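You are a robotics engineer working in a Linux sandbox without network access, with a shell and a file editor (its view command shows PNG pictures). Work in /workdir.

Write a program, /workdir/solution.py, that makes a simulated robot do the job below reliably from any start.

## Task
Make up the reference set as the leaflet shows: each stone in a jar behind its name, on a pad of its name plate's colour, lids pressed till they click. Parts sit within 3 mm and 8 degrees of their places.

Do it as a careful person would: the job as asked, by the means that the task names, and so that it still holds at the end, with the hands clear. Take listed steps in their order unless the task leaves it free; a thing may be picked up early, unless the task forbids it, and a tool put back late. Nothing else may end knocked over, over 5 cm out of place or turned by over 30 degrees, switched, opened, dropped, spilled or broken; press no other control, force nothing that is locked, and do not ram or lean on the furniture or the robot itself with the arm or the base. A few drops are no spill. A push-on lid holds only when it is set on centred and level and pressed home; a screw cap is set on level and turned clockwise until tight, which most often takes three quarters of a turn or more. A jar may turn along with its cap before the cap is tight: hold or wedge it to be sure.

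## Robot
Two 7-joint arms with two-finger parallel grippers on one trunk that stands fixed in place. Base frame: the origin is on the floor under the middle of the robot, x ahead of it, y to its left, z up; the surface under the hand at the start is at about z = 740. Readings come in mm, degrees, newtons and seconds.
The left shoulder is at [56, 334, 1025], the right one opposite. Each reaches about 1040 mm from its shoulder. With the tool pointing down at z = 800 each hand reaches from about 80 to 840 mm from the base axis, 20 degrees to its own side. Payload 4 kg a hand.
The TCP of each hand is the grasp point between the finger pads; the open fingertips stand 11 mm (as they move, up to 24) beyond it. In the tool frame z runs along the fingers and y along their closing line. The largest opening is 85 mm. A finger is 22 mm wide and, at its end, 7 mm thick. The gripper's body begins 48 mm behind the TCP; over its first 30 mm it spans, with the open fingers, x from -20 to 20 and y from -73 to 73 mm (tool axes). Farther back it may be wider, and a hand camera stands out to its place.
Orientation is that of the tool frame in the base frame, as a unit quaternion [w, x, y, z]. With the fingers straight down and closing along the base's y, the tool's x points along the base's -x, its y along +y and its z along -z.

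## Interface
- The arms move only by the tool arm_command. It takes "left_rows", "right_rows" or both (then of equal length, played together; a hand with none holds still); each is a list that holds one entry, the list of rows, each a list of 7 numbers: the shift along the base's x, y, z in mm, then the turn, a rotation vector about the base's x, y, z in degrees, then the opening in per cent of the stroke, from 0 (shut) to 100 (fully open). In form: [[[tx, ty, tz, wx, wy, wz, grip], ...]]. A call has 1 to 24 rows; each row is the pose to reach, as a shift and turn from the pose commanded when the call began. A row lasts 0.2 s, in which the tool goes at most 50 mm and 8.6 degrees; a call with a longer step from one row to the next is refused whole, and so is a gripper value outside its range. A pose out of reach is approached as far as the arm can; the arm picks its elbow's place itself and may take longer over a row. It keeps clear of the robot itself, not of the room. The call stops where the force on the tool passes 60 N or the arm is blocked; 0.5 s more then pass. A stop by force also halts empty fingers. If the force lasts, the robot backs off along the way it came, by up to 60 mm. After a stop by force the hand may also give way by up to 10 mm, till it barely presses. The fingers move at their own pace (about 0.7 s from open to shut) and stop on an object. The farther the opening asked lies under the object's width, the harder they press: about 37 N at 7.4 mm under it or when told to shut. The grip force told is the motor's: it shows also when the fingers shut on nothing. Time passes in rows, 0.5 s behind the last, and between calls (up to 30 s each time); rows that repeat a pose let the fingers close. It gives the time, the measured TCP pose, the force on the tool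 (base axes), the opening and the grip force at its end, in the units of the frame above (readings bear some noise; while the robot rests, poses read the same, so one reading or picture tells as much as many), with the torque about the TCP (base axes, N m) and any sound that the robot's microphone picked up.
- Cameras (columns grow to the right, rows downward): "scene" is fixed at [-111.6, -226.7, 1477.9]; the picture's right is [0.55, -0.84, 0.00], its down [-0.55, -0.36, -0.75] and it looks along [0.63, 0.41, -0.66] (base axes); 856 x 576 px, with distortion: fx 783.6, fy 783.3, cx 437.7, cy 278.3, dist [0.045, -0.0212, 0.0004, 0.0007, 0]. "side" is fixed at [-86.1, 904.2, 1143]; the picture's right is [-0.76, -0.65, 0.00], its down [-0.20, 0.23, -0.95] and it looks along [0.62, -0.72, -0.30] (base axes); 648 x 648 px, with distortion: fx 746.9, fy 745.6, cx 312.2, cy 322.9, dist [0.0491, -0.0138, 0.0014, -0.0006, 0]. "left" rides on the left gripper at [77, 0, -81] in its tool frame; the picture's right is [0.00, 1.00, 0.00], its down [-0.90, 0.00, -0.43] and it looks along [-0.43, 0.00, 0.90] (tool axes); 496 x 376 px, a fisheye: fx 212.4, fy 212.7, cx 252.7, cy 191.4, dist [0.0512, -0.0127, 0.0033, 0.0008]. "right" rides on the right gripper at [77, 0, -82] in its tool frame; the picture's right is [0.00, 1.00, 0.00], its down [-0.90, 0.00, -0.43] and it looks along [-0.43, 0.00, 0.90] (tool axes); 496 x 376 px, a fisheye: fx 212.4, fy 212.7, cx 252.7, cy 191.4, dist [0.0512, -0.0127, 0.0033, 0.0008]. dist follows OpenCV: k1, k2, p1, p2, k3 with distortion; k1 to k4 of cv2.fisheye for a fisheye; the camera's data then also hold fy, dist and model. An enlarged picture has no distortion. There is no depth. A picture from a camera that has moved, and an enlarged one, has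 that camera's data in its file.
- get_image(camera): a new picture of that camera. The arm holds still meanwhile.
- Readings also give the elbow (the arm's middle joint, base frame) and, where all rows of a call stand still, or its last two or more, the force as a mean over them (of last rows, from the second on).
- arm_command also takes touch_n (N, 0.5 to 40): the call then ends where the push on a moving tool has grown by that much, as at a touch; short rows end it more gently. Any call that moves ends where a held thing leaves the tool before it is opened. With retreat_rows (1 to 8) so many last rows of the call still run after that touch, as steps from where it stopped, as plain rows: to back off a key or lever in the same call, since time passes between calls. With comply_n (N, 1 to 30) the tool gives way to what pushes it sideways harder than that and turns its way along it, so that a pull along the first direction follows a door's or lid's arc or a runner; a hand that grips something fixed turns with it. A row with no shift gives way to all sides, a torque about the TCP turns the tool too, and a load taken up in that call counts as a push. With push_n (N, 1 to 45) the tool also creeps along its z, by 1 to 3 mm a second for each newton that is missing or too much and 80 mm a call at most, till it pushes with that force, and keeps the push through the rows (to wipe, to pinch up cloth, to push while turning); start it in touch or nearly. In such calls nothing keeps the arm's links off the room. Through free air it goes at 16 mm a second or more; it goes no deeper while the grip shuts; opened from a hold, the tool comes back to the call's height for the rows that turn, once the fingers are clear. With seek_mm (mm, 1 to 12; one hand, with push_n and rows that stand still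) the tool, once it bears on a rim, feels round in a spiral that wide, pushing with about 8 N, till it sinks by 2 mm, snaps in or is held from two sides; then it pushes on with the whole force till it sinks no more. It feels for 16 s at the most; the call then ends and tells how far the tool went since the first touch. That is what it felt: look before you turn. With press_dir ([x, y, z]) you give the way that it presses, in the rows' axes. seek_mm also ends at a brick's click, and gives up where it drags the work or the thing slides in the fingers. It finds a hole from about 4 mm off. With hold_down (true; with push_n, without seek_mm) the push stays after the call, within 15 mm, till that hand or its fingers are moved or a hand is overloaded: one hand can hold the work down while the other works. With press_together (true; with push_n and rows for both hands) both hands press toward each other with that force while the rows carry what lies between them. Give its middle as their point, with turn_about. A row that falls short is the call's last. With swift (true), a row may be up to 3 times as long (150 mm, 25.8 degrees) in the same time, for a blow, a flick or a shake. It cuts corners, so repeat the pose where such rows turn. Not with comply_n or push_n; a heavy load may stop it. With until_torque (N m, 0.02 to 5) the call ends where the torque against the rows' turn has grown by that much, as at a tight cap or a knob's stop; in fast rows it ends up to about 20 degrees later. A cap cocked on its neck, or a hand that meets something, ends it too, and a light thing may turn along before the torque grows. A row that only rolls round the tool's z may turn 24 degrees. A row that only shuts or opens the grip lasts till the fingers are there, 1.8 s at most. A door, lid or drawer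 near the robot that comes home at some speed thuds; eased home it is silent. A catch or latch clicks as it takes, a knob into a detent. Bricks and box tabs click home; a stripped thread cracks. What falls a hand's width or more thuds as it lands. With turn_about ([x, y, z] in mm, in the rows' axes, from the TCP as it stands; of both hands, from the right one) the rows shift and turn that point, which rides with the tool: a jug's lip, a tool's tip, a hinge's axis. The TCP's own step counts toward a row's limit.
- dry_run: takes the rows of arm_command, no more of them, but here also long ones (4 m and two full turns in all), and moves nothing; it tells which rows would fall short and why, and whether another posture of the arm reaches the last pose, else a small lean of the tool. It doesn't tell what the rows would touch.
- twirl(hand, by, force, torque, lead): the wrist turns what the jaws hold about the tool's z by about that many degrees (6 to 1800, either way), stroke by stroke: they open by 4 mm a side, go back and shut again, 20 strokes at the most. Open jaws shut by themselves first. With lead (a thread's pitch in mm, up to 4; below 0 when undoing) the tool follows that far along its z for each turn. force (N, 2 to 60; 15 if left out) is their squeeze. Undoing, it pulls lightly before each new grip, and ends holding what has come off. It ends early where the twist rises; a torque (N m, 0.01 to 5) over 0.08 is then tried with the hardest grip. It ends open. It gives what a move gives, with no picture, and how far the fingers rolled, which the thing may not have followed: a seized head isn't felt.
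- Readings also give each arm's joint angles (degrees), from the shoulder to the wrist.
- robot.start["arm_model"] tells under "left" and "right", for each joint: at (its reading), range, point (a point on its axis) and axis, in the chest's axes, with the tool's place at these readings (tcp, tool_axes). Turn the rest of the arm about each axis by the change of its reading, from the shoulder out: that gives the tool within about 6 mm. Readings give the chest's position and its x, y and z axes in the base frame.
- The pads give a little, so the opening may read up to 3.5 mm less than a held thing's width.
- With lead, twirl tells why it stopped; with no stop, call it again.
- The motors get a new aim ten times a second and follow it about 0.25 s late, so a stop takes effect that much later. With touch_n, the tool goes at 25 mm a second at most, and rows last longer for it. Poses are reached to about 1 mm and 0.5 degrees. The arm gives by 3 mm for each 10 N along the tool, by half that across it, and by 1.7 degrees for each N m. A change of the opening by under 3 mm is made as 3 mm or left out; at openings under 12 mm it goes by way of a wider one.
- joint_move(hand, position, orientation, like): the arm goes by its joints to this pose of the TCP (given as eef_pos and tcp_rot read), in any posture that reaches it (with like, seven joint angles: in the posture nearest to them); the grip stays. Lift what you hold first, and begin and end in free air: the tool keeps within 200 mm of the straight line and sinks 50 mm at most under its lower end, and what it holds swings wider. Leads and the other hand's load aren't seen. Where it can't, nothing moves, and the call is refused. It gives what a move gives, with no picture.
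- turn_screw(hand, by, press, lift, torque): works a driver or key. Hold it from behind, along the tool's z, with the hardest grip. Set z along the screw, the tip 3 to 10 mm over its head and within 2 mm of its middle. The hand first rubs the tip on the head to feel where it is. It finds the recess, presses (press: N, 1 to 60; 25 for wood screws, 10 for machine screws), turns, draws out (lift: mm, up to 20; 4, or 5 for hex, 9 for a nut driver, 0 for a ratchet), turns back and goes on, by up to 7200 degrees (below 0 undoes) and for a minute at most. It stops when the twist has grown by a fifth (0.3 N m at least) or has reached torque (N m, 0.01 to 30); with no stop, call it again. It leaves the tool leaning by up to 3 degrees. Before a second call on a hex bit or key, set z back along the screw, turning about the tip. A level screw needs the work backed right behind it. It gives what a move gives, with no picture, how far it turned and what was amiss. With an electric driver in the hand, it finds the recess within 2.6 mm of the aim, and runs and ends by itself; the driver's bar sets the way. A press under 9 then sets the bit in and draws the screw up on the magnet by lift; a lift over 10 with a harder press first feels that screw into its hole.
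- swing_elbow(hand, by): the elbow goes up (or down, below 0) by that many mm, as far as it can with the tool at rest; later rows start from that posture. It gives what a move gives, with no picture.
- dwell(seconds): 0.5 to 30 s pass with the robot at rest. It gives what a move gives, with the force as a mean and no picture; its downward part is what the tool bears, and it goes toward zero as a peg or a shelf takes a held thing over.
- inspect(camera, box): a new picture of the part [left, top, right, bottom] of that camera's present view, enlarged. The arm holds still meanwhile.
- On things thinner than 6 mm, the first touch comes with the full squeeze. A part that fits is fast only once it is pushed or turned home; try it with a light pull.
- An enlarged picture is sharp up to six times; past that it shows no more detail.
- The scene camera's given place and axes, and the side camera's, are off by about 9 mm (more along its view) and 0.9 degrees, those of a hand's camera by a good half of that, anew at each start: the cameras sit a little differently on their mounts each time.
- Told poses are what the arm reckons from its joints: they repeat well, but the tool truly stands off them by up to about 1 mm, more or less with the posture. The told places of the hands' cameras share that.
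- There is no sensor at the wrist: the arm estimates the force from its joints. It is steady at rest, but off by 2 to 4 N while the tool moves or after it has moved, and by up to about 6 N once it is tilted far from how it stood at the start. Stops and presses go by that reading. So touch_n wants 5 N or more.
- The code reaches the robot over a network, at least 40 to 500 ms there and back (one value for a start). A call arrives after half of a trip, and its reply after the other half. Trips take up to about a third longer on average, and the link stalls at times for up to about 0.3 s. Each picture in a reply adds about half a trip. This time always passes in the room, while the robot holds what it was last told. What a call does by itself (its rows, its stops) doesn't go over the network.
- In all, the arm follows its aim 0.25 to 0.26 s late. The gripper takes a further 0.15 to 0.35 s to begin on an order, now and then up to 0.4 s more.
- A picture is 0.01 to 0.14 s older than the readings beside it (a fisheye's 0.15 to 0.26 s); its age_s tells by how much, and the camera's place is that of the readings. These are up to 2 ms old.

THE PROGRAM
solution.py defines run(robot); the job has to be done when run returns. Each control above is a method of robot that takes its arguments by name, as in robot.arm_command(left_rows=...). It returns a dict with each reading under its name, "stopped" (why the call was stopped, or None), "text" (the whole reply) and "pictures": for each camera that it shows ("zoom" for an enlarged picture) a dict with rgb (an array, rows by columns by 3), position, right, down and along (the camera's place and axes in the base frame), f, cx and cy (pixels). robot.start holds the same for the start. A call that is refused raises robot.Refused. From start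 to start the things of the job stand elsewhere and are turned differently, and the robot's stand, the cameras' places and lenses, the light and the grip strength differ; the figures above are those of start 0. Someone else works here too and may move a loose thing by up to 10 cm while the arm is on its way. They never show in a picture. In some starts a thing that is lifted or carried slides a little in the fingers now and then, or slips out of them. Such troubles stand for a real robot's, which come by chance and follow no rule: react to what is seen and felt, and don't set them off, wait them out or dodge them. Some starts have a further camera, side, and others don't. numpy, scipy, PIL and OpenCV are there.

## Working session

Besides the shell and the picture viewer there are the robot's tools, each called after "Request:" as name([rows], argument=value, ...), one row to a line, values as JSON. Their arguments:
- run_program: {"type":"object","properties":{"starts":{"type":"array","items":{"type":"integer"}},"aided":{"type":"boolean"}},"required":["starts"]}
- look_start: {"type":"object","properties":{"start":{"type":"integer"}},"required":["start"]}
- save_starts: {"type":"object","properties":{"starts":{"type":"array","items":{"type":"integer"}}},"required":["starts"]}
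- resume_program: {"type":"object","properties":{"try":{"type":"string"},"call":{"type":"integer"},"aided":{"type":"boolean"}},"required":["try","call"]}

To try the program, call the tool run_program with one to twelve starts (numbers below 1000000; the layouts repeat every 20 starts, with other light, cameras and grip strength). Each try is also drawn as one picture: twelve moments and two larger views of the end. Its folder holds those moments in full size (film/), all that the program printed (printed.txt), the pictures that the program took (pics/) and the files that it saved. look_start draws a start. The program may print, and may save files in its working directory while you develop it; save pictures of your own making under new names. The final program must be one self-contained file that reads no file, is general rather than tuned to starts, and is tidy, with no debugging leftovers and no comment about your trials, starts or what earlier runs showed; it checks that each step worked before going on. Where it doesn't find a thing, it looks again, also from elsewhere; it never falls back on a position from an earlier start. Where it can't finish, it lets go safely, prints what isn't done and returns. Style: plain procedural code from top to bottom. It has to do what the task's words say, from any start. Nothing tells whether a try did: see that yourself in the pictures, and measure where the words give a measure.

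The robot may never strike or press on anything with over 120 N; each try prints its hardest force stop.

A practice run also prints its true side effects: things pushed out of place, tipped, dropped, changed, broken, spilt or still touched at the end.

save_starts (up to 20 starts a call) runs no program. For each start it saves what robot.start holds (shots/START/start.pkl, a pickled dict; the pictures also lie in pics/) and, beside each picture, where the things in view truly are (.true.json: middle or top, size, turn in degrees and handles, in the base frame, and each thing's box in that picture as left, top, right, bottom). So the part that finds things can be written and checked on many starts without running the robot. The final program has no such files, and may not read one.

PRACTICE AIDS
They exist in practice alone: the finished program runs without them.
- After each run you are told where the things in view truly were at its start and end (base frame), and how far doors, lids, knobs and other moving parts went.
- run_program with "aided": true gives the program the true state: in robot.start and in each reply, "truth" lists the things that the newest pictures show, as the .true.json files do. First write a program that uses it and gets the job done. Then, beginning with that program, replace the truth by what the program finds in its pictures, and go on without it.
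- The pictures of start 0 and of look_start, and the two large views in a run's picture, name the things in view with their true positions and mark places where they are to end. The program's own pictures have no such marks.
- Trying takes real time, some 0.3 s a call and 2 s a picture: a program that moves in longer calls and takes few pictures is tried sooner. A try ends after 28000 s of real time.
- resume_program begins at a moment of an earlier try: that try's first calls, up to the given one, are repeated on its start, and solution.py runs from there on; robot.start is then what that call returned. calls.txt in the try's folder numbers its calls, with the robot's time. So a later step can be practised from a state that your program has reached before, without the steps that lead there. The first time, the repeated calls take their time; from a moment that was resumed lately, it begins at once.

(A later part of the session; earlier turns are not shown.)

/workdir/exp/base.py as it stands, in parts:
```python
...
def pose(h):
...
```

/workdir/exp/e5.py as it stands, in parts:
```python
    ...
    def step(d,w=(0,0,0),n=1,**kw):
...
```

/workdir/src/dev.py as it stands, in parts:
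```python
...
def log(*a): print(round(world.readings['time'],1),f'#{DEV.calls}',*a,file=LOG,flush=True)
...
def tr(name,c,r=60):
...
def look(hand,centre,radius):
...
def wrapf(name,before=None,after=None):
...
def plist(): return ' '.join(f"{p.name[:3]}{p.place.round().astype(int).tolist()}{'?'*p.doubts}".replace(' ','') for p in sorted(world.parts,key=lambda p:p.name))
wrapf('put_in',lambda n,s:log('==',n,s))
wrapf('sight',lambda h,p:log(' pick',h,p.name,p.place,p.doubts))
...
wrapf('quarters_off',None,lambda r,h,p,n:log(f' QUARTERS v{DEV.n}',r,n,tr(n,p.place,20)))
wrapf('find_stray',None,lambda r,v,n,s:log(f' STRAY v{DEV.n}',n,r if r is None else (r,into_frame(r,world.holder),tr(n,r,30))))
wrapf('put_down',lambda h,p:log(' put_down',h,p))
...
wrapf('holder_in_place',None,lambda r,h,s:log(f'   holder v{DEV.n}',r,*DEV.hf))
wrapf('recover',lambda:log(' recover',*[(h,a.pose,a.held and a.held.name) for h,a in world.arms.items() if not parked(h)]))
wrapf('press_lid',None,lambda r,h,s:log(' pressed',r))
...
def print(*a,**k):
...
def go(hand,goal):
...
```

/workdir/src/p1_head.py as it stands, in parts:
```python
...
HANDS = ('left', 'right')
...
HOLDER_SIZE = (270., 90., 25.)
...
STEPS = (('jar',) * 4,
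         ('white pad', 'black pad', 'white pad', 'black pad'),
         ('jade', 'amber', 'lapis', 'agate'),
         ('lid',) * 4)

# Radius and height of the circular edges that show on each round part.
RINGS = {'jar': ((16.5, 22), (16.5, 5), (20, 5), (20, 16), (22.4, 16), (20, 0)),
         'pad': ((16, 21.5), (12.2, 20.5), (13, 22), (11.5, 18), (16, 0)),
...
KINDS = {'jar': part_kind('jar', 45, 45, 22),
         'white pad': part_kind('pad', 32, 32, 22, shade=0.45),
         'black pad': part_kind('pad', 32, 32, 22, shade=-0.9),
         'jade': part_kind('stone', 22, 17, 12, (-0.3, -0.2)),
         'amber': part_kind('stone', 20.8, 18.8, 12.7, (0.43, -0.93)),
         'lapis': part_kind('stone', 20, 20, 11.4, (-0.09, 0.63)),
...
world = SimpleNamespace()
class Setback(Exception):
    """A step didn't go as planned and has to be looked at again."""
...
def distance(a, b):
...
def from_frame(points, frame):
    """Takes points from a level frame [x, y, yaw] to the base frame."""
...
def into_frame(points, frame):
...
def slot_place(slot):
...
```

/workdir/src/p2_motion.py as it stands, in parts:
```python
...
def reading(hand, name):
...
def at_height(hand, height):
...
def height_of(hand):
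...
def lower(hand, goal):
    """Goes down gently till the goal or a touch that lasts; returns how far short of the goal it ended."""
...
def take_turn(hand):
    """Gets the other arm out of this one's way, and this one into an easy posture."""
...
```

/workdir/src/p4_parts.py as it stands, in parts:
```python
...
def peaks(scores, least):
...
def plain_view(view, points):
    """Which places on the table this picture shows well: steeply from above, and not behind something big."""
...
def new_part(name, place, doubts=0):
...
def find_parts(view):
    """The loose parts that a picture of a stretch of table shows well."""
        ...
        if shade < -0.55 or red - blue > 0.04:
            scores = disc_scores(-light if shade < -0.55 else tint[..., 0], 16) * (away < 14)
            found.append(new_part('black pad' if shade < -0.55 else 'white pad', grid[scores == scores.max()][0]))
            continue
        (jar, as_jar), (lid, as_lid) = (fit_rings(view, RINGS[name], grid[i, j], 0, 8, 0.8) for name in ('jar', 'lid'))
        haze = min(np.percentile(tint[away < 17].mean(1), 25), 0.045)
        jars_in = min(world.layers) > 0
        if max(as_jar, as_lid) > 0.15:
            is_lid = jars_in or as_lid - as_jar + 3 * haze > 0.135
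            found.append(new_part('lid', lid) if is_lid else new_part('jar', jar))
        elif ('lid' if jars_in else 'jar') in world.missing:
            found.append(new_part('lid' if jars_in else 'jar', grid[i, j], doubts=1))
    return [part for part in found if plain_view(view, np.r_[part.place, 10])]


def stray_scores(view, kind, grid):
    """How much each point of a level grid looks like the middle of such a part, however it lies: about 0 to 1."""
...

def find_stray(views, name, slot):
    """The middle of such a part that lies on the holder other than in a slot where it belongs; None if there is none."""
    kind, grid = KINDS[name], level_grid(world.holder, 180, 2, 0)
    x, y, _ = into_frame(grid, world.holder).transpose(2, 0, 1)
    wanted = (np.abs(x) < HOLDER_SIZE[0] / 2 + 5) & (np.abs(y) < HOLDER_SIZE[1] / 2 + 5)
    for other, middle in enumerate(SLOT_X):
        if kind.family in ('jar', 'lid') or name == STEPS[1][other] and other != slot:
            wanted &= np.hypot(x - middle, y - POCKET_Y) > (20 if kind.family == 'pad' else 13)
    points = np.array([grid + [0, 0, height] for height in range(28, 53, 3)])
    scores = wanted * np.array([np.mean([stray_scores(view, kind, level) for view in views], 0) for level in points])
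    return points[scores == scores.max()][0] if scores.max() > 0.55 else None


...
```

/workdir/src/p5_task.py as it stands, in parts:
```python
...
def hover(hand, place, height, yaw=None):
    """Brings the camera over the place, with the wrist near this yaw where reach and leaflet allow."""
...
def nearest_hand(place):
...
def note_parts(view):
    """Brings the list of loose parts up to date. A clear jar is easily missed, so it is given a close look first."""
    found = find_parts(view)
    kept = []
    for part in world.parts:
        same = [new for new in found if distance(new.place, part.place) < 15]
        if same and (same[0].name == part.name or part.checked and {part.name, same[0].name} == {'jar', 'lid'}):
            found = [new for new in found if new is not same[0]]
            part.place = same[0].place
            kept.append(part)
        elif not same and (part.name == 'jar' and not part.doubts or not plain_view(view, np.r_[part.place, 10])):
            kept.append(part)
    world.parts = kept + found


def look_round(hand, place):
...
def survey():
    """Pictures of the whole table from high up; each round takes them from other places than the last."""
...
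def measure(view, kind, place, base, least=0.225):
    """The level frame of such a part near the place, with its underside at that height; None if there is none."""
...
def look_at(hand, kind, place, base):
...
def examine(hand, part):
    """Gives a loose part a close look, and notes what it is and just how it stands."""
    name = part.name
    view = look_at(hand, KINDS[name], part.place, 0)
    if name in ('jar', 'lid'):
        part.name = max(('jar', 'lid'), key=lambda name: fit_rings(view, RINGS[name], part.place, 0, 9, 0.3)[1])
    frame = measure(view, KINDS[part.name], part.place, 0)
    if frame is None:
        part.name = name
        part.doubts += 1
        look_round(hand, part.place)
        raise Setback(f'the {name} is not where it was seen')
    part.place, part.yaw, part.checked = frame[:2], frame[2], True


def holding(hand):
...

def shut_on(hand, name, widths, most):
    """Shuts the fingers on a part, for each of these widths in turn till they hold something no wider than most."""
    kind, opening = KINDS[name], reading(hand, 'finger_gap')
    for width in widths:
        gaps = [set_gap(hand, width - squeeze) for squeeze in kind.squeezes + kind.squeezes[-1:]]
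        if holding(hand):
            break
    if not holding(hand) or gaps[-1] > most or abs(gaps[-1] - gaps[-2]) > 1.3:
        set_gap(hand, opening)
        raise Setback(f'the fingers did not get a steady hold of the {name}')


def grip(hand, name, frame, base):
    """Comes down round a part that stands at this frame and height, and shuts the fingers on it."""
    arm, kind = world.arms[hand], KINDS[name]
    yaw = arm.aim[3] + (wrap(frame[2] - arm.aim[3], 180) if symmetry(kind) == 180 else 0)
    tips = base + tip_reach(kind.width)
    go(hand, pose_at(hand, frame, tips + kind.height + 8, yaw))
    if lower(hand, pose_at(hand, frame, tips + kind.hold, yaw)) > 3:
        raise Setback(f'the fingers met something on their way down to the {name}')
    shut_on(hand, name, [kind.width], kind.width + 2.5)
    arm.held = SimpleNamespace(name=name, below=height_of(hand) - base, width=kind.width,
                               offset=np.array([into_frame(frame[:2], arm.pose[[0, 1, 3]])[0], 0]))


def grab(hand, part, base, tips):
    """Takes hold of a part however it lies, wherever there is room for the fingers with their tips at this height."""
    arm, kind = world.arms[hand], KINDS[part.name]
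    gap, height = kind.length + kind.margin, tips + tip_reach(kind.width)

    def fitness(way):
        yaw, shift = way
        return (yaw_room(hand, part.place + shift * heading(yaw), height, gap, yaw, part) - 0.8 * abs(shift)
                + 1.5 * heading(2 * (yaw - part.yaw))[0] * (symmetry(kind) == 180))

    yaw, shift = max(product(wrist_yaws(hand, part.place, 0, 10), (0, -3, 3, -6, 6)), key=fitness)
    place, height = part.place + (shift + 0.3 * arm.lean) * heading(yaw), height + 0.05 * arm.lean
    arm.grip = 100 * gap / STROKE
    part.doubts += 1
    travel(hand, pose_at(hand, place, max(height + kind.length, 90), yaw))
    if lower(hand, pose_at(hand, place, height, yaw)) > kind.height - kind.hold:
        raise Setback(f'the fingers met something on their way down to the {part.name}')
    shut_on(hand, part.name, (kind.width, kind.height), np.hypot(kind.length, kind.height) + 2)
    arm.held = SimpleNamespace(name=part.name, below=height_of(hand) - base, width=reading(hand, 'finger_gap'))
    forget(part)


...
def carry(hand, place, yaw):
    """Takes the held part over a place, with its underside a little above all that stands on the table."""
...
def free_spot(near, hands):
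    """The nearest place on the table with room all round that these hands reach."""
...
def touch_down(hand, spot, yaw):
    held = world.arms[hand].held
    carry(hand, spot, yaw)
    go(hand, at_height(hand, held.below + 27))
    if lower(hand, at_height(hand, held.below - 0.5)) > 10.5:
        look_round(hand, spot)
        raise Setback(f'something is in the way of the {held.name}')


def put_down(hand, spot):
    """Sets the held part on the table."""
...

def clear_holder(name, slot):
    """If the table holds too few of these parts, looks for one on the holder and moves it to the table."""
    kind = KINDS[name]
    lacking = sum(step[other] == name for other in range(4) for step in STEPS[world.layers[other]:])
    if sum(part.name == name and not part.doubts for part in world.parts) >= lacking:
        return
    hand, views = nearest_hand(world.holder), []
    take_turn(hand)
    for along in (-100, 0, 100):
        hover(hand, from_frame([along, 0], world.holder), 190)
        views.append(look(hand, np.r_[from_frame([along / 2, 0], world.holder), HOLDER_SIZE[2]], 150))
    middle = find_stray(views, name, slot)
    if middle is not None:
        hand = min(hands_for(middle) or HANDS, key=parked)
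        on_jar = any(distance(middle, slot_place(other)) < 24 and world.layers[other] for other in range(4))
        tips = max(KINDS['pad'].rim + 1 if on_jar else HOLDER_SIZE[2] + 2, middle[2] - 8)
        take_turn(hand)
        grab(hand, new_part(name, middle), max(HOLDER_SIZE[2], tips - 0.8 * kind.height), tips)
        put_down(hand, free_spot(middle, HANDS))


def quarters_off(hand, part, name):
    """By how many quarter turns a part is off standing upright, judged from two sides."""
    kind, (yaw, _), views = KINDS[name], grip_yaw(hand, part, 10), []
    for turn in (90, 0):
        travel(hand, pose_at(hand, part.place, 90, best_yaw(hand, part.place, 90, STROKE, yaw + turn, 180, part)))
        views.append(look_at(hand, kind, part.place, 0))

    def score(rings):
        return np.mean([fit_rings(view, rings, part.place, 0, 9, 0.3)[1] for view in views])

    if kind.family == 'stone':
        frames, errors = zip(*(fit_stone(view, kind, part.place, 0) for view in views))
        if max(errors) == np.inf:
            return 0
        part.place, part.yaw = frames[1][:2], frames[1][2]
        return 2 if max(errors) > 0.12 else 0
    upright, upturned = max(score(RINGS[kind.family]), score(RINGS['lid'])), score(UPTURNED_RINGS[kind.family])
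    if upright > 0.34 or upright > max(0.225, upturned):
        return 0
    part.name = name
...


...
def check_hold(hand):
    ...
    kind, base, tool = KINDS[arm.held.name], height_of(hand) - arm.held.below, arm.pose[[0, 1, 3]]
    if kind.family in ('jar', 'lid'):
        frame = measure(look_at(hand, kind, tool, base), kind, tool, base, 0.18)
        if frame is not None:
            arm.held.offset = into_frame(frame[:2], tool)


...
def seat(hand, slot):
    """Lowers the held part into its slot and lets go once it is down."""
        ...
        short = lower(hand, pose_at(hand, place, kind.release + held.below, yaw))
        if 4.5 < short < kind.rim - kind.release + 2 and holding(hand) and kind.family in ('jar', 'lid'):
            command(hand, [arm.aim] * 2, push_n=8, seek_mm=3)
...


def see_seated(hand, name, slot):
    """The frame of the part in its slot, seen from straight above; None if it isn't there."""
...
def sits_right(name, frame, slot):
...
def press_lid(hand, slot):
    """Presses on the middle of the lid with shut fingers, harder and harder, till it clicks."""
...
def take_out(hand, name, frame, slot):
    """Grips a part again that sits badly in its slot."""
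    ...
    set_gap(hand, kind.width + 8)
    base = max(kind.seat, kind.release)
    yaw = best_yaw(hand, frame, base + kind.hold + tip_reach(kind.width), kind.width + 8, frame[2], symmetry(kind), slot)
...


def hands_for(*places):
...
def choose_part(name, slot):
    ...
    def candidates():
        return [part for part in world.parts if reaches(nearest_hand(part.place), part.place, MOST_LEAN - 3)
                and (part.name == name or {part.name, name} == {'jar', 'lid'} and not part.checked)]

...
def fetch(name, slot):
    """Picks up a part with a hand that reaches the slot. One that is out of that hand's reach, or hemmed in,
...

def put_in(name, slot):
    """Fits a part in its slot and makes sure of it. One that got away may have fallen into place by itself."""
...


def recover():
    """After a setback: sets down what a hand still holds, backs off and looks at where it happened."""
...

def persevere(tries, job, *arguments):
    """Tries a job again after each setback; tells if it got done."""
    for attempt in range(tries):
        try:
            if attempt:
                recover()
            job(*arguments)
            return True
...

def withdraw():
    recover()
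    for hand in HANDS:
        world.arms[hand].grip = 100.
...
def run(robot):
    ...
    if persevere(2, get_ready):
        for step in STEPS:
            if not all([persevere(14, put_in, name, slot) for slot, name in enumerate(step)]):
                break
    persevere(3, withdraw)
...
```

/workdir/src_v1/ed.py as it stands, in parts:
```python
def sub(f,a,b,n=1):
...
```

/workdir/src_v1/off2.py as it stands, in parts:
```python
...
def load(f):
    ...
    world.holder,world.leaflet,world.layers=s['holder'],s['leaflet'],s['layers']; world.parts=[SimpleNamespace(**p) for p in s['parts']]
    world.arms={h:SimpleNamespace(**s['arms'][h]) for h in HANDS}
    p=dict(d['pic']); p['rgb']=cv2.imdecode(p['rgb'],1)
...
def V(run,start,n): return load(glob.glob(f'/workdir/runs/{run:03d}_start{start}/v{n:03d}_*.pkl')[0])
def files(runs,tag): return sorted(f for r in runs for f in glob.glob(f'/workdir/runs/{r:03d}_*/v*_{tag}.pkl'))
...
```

```bash
cd /workdir; grep -v "holder v\|truth" runs/031_start65/log.txt | cut -c1-170; sed -n '/#506/,/#514/p' runs/030_start65/calls.txt | head; sed -n 498,514p runs/030_start65/calls.txt | cut -c1-200
```

```text
878.4 #2    seated v2 [ 0.3   0.43 -2.06] score 0.05 (array([0.67, 1.43, 0.5 ]), -2.0, 0)
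886.9 #6    lower short -0.5 h65.0 gap 25.5/0.1 F[1.4, -0.4, 2.7]
890.0 #8  grip h65.4 gap 16.8/21.4 F[1.4, -0.3, 2.7] [-0.26  0.  ]
892.9 #11  hold [-0.26  0.  ] h81.9 gap 16.8/20.8 F[0.3, -0.5, 3.7]
896.5 #13    lower short -0.1 h67.8 gap 14.5/4.0 F[1.2, -0.7, 1.6]
901.6 #19    seated v6 [  0.06   0.36 -13.58] score 0.06 (array([-0.32,  1.14,  0.5 ]), -14.0, 0)
909.2 #23    lower short 0.2 h64.9 gap 24.9/0.0 F[-0.8, 0.0, 2.5]
912.7 #25  grip h65.3 gap 16.8/20.6 F[-0.6, -1.3, 0.9] [-0.55  0.  ]
915.4 #28  hold [-0.55  0.  ] h81.2 gap 16.8/21.2 F[-0.2, 0.7, -0.4]
918.9 #30    lower short -0.2 h67.6 gap 16.8/20.9 F[1.0, 0.9, 2.9]
923.8 #36    seated v10 [  1.01   1.11 -13.15] score 0.05 (array([0.81, 1.07, 0.5 ]), -13.0, 0)
931.4 #40    lower short 0.7 h64.4 gap 25.5/0.4 F[1.5, -1.3, 5.3]
934.6 #42  grip h64.3 gap 16.8/20.7 F[1.7, -1.0, 4.0] [-0.11  0.  ]
937.3 #45  hold [-0.11  0.  ] h80.8 gap 16.8/19.8 F[-0.4, 0.9, 1.9]
940.8 #47    lower short 0.0 h66.8 gap 16.8/20.8 F[-0.3, 1.8, 1.4]
946.0 #53    seated v14 [ -0.36  -0.3  166.86] score 0.07 (array([-0.25,  0.03,  0.5 ]), -13.0, 0)
953.5 #57    lower short -0.3 h65.2 gap 25.5/0.0 F[1.2, 1.1, 1.3]
956.6 #59  grip h65.5 gap 16.8/17.4 F[1.2, 1.2, 1.3] [0.11 0.  ]
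958.0 #61  hold [0.11 0.  ] h81.6 gap 16.8/16.9 F[1.7, -0.2, 1.3]
961.5 #63    lower short 0.2 h68.2 gap 16.8/17.1 F[0.3, -1.5, 0.5]
966.7 #69    seated v18 [  0.18  -0.46 -11.84] score 0.06 (array([0.05, 0.29, 0.5 ]), -12.0, 0)
974.2 #73    lower short -0.2 h64.5 gap 25.5/0.1 F[-0.6, -0.2, 1.1]
977.1 #75  grip h65.0 gap 16.8/21.6 F[0.9, -0.5, 1.1] [-0.05  0.  ]
979.8 #78  hold [-0.05  0.  ] h81.5 gap 16.8/21.3 F[-0.3, -0.2, 1.9]
983.3 #80    lower short -0.2 h67.3 gap 16.8/21.2 F[0.3, -1.3, 2.9]
988.3 #86    seated v22 [  0.55   0.65 166.77] score 0.06 (array([0.92, 0.9 , 0.5 ]), -13.0, 0)
995.7 #90    lower short 0.6 h64.3 gap 25.5/0.0 F[3.7, 0.9, 3.9]
999.0 #92  grip h65.3 gap 16.8/20.3 F[2.9, 1.4, 2.7] [-0.29  0.  ]
1001.7 #95  hold [-0.29  0.  ] h82.1 gap 16.8/20.9 F[-2.6, -0.5, 1.4]
1005.1 #97    lower short -0.6 h67.2 gap 16.8/21.1 F[0.4, 0.8, 1.6]
1010.2 #103    seated v26 [ -0.11  -0.26 -13.45] score 0.06 (array([-0.18,  0.16,  0.5 ]), -13.0, 0)
498 854.4 s arm_command
499 854.7 s inspect
500 856.4 s arm_command
501 858.7 s arm_command
502 860.7 s arm_command
503 862.0 s arm_command
504 863.6 s arm_command
505 867.8 s arm_command
506 868.0 s inspect
507 869.5 s arm_command
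508 871.2 s arm_command
509 871.5 s inspect
510 873.4 s arm_command
511 874.8 s arm_command
512 876.4 s arm_command
513 876.6 s inspect
514 877.0 s inspect
```

```bash
cd /workdir; sed -n '/#965 PRINT/,/#1110/p' runs/030_start63/log.txt | grep -v "holder v\|truth" | cut -c1-210 | head -70
```

```text
1665.9 #965 PRINT Setback: the lid would not go into its place
1665.9 #965  recover ('left', array([641.2 , 308.1 , 816.5 ,  50.06,  -0.21,  -0.35]), 'lid')
1667.3 #966  put_down left [636. 408.]
1677.4 #972    lower short 12.3 h40.9 gap 45.1/28.8 F[-1.0, 0.2, 0.1]
1681.2 #975    TILTED [('jar lid', [686.0, 469.0, 933.0], 45), ('jar lid', [572.0, 251.0, 765.0], 121)]
1681.2 #975  look_round v271 [636. 408.] bla[288,14] lid[762,17] lid[715,-58] lid[407,37]? lid[620,385]?
1681.2 #975 PRINT Setback: something is in the way of the lid
1681.2 #975  recover ('left', array([685.2 , 468.4 , 949.4 ,  50.05,   0.41,  -0.06]), 'lid')
1683.3 #976  put_down left [652. 472.]
1693.5 #982    lower short 12.1 h40.7 gap 45.1/28.7 F[0.3, -0.2, 1.0]
1697.4 #985    TILTED [('jar lid', [702.0, 532.0, 933.0], 45), ('jar lid', [572.0, 251.0, 765.0], 121)]
1697.4 #985  look_round v272 [652. 472.] bla[288,14] lid[762,17] lid[715,-58] lid[407,37]? lid[622,392]?
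1697.4 #985 PRINT Setback: something is in the way of the lid
1697.4 #985  recover ('left', array([701.7 , 531.1 , 950.2 ,  50.05,   0.05,  -0.1 ]), 'lid')
1699.5 #986  put_down left [652. 536.]
1709.8 #992    lower short 12.2 h40.8 gap 45.1/29.4 F[0.7, 0.2, -0.1]
1714.1 #995    TILTED [('jar lid', [666.0, 613.0, 933.0], 45), ('jar lid', [572.0, 251.0, 765.0], 121)]
1714.1 #995  look_round v273 [652. 536.] bla[288,14] lid[762,17] lid[715,-58] lid[407,37]? lid[622,392]?
1714.1 #995 PRINT Setback: something is in the way of the lid
1714.1 #995  recover ('left', array([665.3 , 611.6 , 950.2 ,  80.18,   0.16,  -0.01]), 'lid')
1716.1 #996  put_down left [652. 616.]
1726.4 #1002    lower short 12.2 h40.8 gap 45.1/28.6 F[-0.2, 0.0, 1.1]
1730.7 #1005    TILTED [('jar lid', [625.0, 690.0, 933.0], 44), ('jar lid', [572.0, 251.0, 765.0], 121)]
1730.7 #1005  look_round v274 [652. 616.] bla[288,14] lid[762,17] lid[715,-58] lid[407,37]? lid[622,392]? lid[649,575]?
1730.7 #1005 PRINT Setback: something is in the way of the lid
1730.7 #1005  recover ('left', array([625.4 , 689.  , 950.  , 109.79,  -0.44,   0.17]), 'lid')
1732.8 #1006  put_down left [620. 696.]
1743.0 #1012    lower short 12.2 h40.8 gap 45.1/28.1 F[0.7, -0.3, 0.7]
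1746.8 #1015    TILTED [('jar lid', [575.0, 761.0, 934.0], 44), ('jar lid', [572.0, 251.0, 765.0], 121)]
1746.8 #1015  look_round v275 [620. 696.] bla[288,14] lid[762,17] lid[715,-58] lid[407,37]? lid[622,392]?
1746.8 #1015 PRINT Setback: something is in the way of the lid
1746.8 #1015  recover ('left', array([575.7 , 759.4 , 950.4 , 124.82,  -0.  ,  -0.26]), 'lid')
1749.0 #1016  put_down left [604. 728.]
1759.3 #1022    lower short 11.9 h40.5 gap 45.1/28.7 F[1.2, -1.1, 0.7]
1763.1 #1025    TILTED [('jar lid', [548.0, 784.0, 933.0], 45), ('jar lid', [572.0, 251.0, 765.0], 121)]
1763.1 #1025  look_round v276 [604. 728.] bla[288,14] lid[762,17] lid[715,-58] lid[407,37]? lid[622,392]? lid[552,721]?
1763.1 #1025 PRINT Setback: something is in the way of the lid
1763.1 #1025  recover ('left', array([549.2 , 782.7 , 949.6 , 135.08,   0.06,  -0.15]), 'lid')
1765.3 #1026  put_down left [636. 728.]
1776.4 #1032    lower short 12.1 h40.7 gap 45.1/29.2 F[0.1, -0.1, 0.8]
1781.6 #1036    TILTED [('jar lid', [565.0, 761.0, 933.0], 45), ('jar lid', [572.0, 251.0, 765.0], 121)]
1781.6 #1036  look_round v277 [636. 728.] bla[288,14] lid[762,17] lid[715,-58] lid[407,37]? lid[622,392]?
1781.6 #1036 PRINT Setback: something is in the way of the lid
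1781.6 #1036  recover ('left', array([565.9 , 760.7 , 950.1 , 154.93,   0.14,   0.09]), 'lid')
1783.8 #1037  put_down left [604. 728.]
1794.3 #1043    lower short 12.1 h40.7 gap 45.1/28.6 F[0.4, -0.1, 0.8]
1798.2 #1046    TILTED [('jar lid', [536.0, 768.0, 933.0], 45), ('jar lid', [572.0, 251.0, 765.0], 121)]
1798.2 #1046  look_round v278 [604. 728.] bla[288,14] lid[762,17] lid[715,-58] lid[407,37]? lid[622,392]? lid[553,721]?
1798.2 #1046 PRINT Setback: something is in the way of the lid
1798.2 #1046  recover ('left', array([537.5 , 766.6 , 949.6 , 150.2 ,   0.17,   0.19]), 'lid')
1800.3 #1047  put_down left [636. 728.]
1811.2 #1053    lower short 12.1 h40.7 gap 45.1/28.6 F[0.2, -0.2, -0.2]
1816.4 #1057    TILTED [('jar lid', [568.0, 767.0, 933.0], 44), ('jar lid', [572.0, 251.0, 765.0], 121)]
1816.4 #1057  look_round v279 [636. 728.] bla[288,14] lid[762,17] lid[715,-58] lid[407,37]? lid[622,392]? lid[618,716]?
1816.4 #1057 PRINT Setback: something is in the way of the lid
1816.4 #1057  recover ('left', array([568.9 , 766.5 , 949.8 , 150.09,   0.03,   0.11]), 'lid')
1818.6 #1058  put_down left [540. 680.]
1829.2 #1064    lower short 12.1 h40.7 gap 45.1/28.8 F[0.9, -0.8, 0.7]
1833.0 #1067    TILTED [('jar lid', [473.0, 719.0, 933.0], 44), ('jar lid', [572.0, 251.0, 765.0], 121)]
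1833.0 #1067  look_round v280 [540. 680.] bla[288,14] lid[762,17] lid[715,-58] lid[407,37]? lid[622,392]? lid[520,677]?
1833.0 #1067 PRINT Setback: something is in the way of the lid
1833.0 #1067  recover ('left', array([473.2 , 718.3 , 949.9 , 149.98,   0.16,  -0.28]), 'lid')
1835.1 #1068  put_down left [444. 712.]
1845.2 #1074    lower short 12.2 h40.8 gap 45.1/28.7 F[0.7, -0.1, -0.2]
1849.1 #1077    TILTED [('jar lid', [377.0, 751.0, 933.0], 44), ('jar lid', [572.0, 251.0, 765.0], 121)]
1849.1 #1077  look_round v281 [444. 712.] bla[288,14] lid[762,17] lid[715,-58] lid[407,37]? lid[622,392]?
1849.1 #1077 PRINT Setback: something is in the way of the lid
1849.1 #1077 == lid 1
1855.5 #1080    TILTED [('jar lid', [573.0, 281.0, 828.0], 44), ('jar lid', [572.0, 251.0, 765.0], 121)]
1855.5 #1081    seated v283 None score 0.16 None
```

```bash
cd /workdir; ls runs | cut -d_ -f1 | uniq -c | tr '\n' ' '; echo; grep -H -B1 " hold \[" runs/02[0-3]*/log.txt runs/030*/log.txt | grep "measure" | sed 's/.*runs.//' | awk '{for(i=1;i<=NF;i++) if($i=="score") print $(i+1), $1, $2}' | sort -n | head -30; grep -h -B1 " hold \[" runs/02[0-3]*/log.txt runs/030*/log.txt | grep -c measure
```

```text
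      1 002       1 003       1 004       1 005       4 006       1 007       2 008       4 009       1 010      12 011       1 012       4 013       1 014       1 015       1 016       6 017       4 018       3 019      10 020       1 021      12 022       8 023      12 024      12 025       2 026       1 027       3 028       4 029       6 030       1 031 
0.07 030_start63/log.txt-1641.7 #946
0.07 030_start63/log.txt-1651.2 #954
0.07 030_start64/log.txt-792.1 #586
0.07 030_start64/log.txt-798.1 #593
0.08 030_start63/log.txt-1574.4 #903
0.08 030_start63/log.txt-1660.6 #962
0.10 030_start63/log.txt-1566.3 #896
0.19 023_start40/log.txt-1743.5 #979
0.19 023_start40/log.txt-1754.1 #987
0.19 023_start40/log.txt-1764.6 #995
0.20 022_start21/log.txt-185.3 #118
0.20 022_start21/log.txt-519.3 #366
0.23 020_start37/log.txt-148.9 #93
0.23 022_start21/log.txt-218.3 #141
0.23 023_start45/log.txt-168.4 #117
0.23 030_start62/log.txt-241.5 #142
0.24 020_start29/log.txt-646.5 #432
0.24 020_start37/log.txt-179.0 #115
0.24 022_start27/log.txt-152.3 #94
0.24 023_start44/log.txt-253.5 #179
0.24 023_start45/log.txt-230.2 #166
0.24 030_start61/log.txt-206.1 #121
0.24 030_start63/log.txt-302.3 #180
0.25 020_start29/log.txt-198.8 #124
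0.25 020_start29/log.txt-231.7 #147
0.25 022_start21/log.txt-250.5 #165
0.25 022_start24/log.txt-186.5 #119
0.25 022_start30/log.txt-201.8 #137
0.25 022_start34/log.txt-218.8 #147
0.25 022_start34/log.txt-245.9 #169
231
```

```bash
cd /workdir/src; cat ed.py; python3 - <<'E'
from ed import sub
p5='p5_task.py'; p4='p4_parts.py'
sub(p5,'''    found = find_parts(view)
    kept = []
    for part in world.parts:
        same = [new for new in found if distance(new.place, part.place) < 15]
        if same and (same[0].name == part.name or part.checked and {part.name, same[0].name} == {'jar', 'lid'}):
            found = [new for new in found if new is not same[0]]
            part.place = same[0].place
            kept.append(part)
''','''    found, kept = find_parts(view), []
    for part in world.parts:
        same = [new for new in found if distance(new.place, part.place) < 15]
        if same and (same[0].name == part.name or {part.name, same[0].name} == CLEAR):
            found = [new for new in found if new is not same[0]]
            part.place = same[0].place
            if not part.checked and 'jar' not in world.missing:
                part.name = same[0].name
            kept.append(part)
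''')
sub('p1_head.py','''         ('lid',) * 4)
''','''         ('lid',) * 4)
# These two are of clear plastic, and are easily taken for each other from afar.
CLEAR = {'jar', 'lid'}
''')
sub(p5,"if name in ('jar', 'lid'):\n        part.name = max(('jar', 'lid'), key","if name in CLEAR:\n        part.name = max(CLEAR, key")
sub(p5,"{part.name, name} == {'jar', 'lid'}","{part.name, name} == CLEAR")
sub(p5,"holding(hand) and kind.family in ('jar', 'lid')","holding(hand) and held.name in CLEAR")
sub(p5,'''    if kind.family in ('jar', 'lid'):
        frame = measure(look_at(hand, kind, tool, base), kind, tool, base, 0.18)
        if frame is not None:
            arm.held.offset = into_frame(frame[:2], tool)
''','''    if arm.held.name in CLEAR:
        frame = measure(look_at(hand, kind, tool, base), kind, tool, base, 0.14)
        if frame is None:
            world.missing.add(arm.held.name)
            raise Setback(f'the {arm.held.name} no longer lies level between the fingers')
        arm.held.offset = into_frame(frame[:2], tool)
''')
sub(p4,"is_lid = jars_in or as_lid - as_jar + 3 * haze > 0.135","is_lid = jars_in or 'jar' not in world.missing and as_lid - as_jar + 3 * haze > 0.135")
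sub(p4,'''    return [part for part in found if plain_view(view, np.r_[part.place, 10])]
''','''    for pad in world.missing & set(STEPS[1]):
        for i, j in peaks(stray_scores(view, KINDS[pad], grid), 0.6):
            if all(distance(part.place, grid[i, j]) > 18 for part in found):
                found.append(new_part(pad, grid[i, j], doubts=1))
    return [part for part in found if plain_view(view, np.r_[part.place, 10])]
''')
sub(p4,"def find_stray(views, name, slot):","def find_stray(views, name, slot, least):")
sub(p4,"if kind.family in ('jar', 'lid') or name","if name in CLEAR or name")
sub(p4,"> (20 if kind.family == 'pad' else 13)","> 19")
sub(p4,"scores.max() > 0.55","scores.max() > least")
# held
sub(p5,'''    arm.held = SimpleNamespace(name=name, below=height_of(hand) - base, width=kind.width,
                               offset=np.array([into_frame(frame[:2], arm.pose[[0, 1, 3]])[0], 0]))
''','''    arm.held = new_hold(hand, name, base, kind.width)
    arm.held.offset[0] = into_frame(frame[:2], arm.pose[[0, 1, 3]])[0]
''')
sub(p5,"arm.held = SimpleNamespace(name=part.name, below=height_of(hand) - base, width=reading(hand, 'finger_gap'))","arm.held = new_hold(hand, part.name, base, reading(hand, 'finger_gap'))")
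sub(p5,'''def shut_on(''','''def new_hold(hand, name, base, width):
    """The part's underside is `below` the TCP and its middle at `offset`; it touched down `early` the last time."""
    return SimpleNamespace(name=name, below=height_of(hand) - base, width=width, offset=np.zeros(2), early=0.)


def shut_on(''')
sub(p5,'''    held = world.arms[hand].held
    carry(hand, spot, yaw)
    go(hand, at_height(hand, held.below + 27))
    if lower(hand, at_height(hand, held.below - 0.5)) > 10.5:
''','''    """Lowers the held part onto the table. If it touches equally early at two places, it merely hangs askew."""
    held = world.arms[hand].held
    carry(hand, spot, yaw)
    go(hand, at_height(hand, held.below + 27))
    before, held.early = held.early, lower(hand, at_height(hand, held.below - 0.5))
    if held.early > 10.5 and abs(held.early - before) > 1.5:
''')
s=open(p5).read()
a=s.index('def clear_holder('); b=s.index('def quarters_off(')
s=s[:a]+'''def enough_of(name):
    wanted = sum(step[slot] == name for slot in range(4) for step in STEPS[world.layers[slot]:])
    return sum(part.name == name and not part.doubts for part in world.parts) >= wanted


def clear_holder(name, slot, least):
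    """Looks for a stray part on the holder and moves it to the table; tells if there was one."""
    hand, views = nearest_hand(world.holder), []
    take_turn(hand)
    for along in (-100, 0, 100):
        hover(hand, from_frame([along, 0], world.holder), 190)
        views.append(look(hand, np.r_[from_frame([along / 2, 0], world.holder), HOLDER_SIZE[2]], 150))
    middle = find_stray(views, name, slot, least)
    if middle is None:
        return False
    hand = min(hands_for(middle) or HANDS, key=parked)
    on_jar = any(distance(middle, slot_place(other)) < 24 and world.layers[other] for other in range(4))
    tips = max(KINDS['pad'].rim + 1 if on_jar else HOLDER_SIZE[2] + 2, middle[2] - 8)
    take_turn(hand)
    grab(hand, new_part(name, middle), max(HOLDER_SIZE[2], tips - 0.8 * KINDS[name].height), tips)
    put_down(hand, free_spot(middle, HANDS))
    return True


def search_for(name, slot):
    """While the table holds too few of these parts, searches holder and table for the one that got away."""
    for least in (0.46, 0.39):
        if enough_of(name) or clear_holder(name, slot, least):
            return
        for view in survey():
            note_parts(view)


'''+s[b:]
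a=s.index('def put_in('); b=s.index('def recover(')
s=s[:a]+'''def put_in(step, slot):
    """Fits a part in its slot and makes sure of it. One that got away may have fallen into place by itself,
    or against a stone; so the stone is then looked at again before its lid goes on."""
    name, hand, frame = STEPS[step][slot], min(hands_for(slot_place(slot)) or HANDS, key=parked), None
    world.layers[slot] = min(world.layers[slot], step)
    if name in world.missing:
        take_turn(hand)
        frame = see_seated(hand, name, slot)
        if frame is None:
            search_for(name, slot)
    if frame is None and name == 'lid' and world.missing:
        world.missing.add(STEPS[step - 1][slot])
        put_in(step - 1, slot)
    world.clicked = False
    if frame is None:
        hand = fetch(name, slot)
        seat(hand, slot)
        frame = see_seated(hand, name, slot)
    for _ in range(4):
        if frame is None:
            break
        if press_lid(hand, slot) if name == 'lid' else sits_right(name, frame, slot):
            world.layers[slot] = step + 1
            return
        take_out(hand, name, frame, slot)
        seat(hand, slot)
        frame = see_seated(hand, name, slot)
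    world.missing.add(name)
    look_round(hand, slot_place(slot))
    raise Setback(f'the {name} is not in its place')


'''+s[b:]
open(p5,'w').write(s)
sub(p5,"base = max(kind.seat, kind.release)","base = kind.release if kind.family == 'pad' else kind.seat")
sub(p5,'''    for attempt in range(tries):
        try:
            if attempt:
                recover()
''','''    for _ in range(tries):
        try:
            recover()
''')
sub(p5,'''def withdraw():
    recover()
''','''def withdraw():
''')
sub(p5,'''        for step in STEPS:
            if not all([persevere(14, put_in, name, slot) for slot, name in enumerate(step)]):
''','''        for step in range(len(STEPS)):
            if not all([persevere(14, put_in, step, slot) for slot in range(4)]):
''')
sub('dev.py',"wrapf('put_in',lambda n,s:log('==',n,s))","wrapf('put_in',lambda n,s:log('==',STEPS[n][s],s))")
sub('dev.py',"lambda r,v,n,s:log(f' STRAY","lambda r,v,n,s,l:log(f' STRAY")
sub('dev.py',"wrapf('recover',lambda:log(","wrapf('recover',lambda:any(a.held or height_of(h)<85 for h,a in world.arms.items()) and log(")
sub('off2.py',"world.arms={h:","world.missing=set(s.get('missing',())); world.arms={h:")
E
./build.sh drop 0.3 110
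cat > t26.py <<'E'
from off2 import *
v=V(30,66,123); print([(p.name,p.place,p.doubts) for p in find_parts(v)])
# false pads over many survey views
n=0;bad=0
for f in files([22,23,30],'survey')[::3]+files([22,23,30],'sight')[::6]:
    v=load(f)
    if world.holder is None or world.arms[v.hand].table_colour is None: continue
    world.missing={'white pad','black pad'}; n+=1
    for p in find_parts(v):
        if p.doubts:
            t=tr(v,'white pad',p.place); bad+=1; print(v.name,p.name,p.place,t and round(distance(t['centre'],p.place)))
print(n,bad)
E
python3 t26.py | tail -30
```

```text
def sub(f,a,b,n=1):
    s=open(f).read(); assert s.count(a)==n,(f,a,s.count(a)); open(f,'w').write(s.replace(a,b))
1653 ../solution.py
[('amber', array([366.68, -38.96]), 0), ('lapis', array([482.68,  43.04]), 0), ('agate', array([434.68, -70.96]), 0), ('black pad', array([462.68,  27.04]), 1)]
023s32/v107_survey white pad [ 478.26 -496.08] 687
023s32/v120_survey black pad [677.69 158.48] 3
023s32/v192_survey black pad [677.6  158.94] 2
023s40/v074_survey white pad [ 472.11 -450.93] 612
023s40/v320_survey white pad [ 417.16 -452.23] None
023s42/v094_survey black pad [645.23 173.99] 3
023s42/v177_survey black pad [602.42 133.88] 5
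023s44/v096_survey white pad [ 426.7  -543.86] 680
023s45/v240_survey black pad [512.1  183.09] 4
023s45/v285_survey black pad [509.78 181.77] 3
030s61/v148_survey white pad [ 433.11 -498.5 ] 640
030s61/v219_survey white pad [ 476.72 -495.69] 620
030s62/v105_survey black pad [644.34 174.99] 4
030s66/v138_survey black pad [465.59  26.57] 4
030s66/v164_survey black pad [465.35  26.87] 3
030s66/v183_survey black pad [460.69  37.01] 11
030s66/v206_survey black pad [462.65  24.01] 2
030s66/v209_survey black pad [462.52  22.88] 3
030s66/v228_survey black pad [465.8   26.98] 4
030s66/v238_survey black pad [465.89  25.45] 4
030s66/v254_survey black pad [465.45  26.6 ] 4
030s66/v273_survey black pad [460.47  35.85] 10
030s66/v299_survey black pad [462.73  26.63] 1
030s66/v318_survey black pad [463.3   26.13] 1
318 24
```

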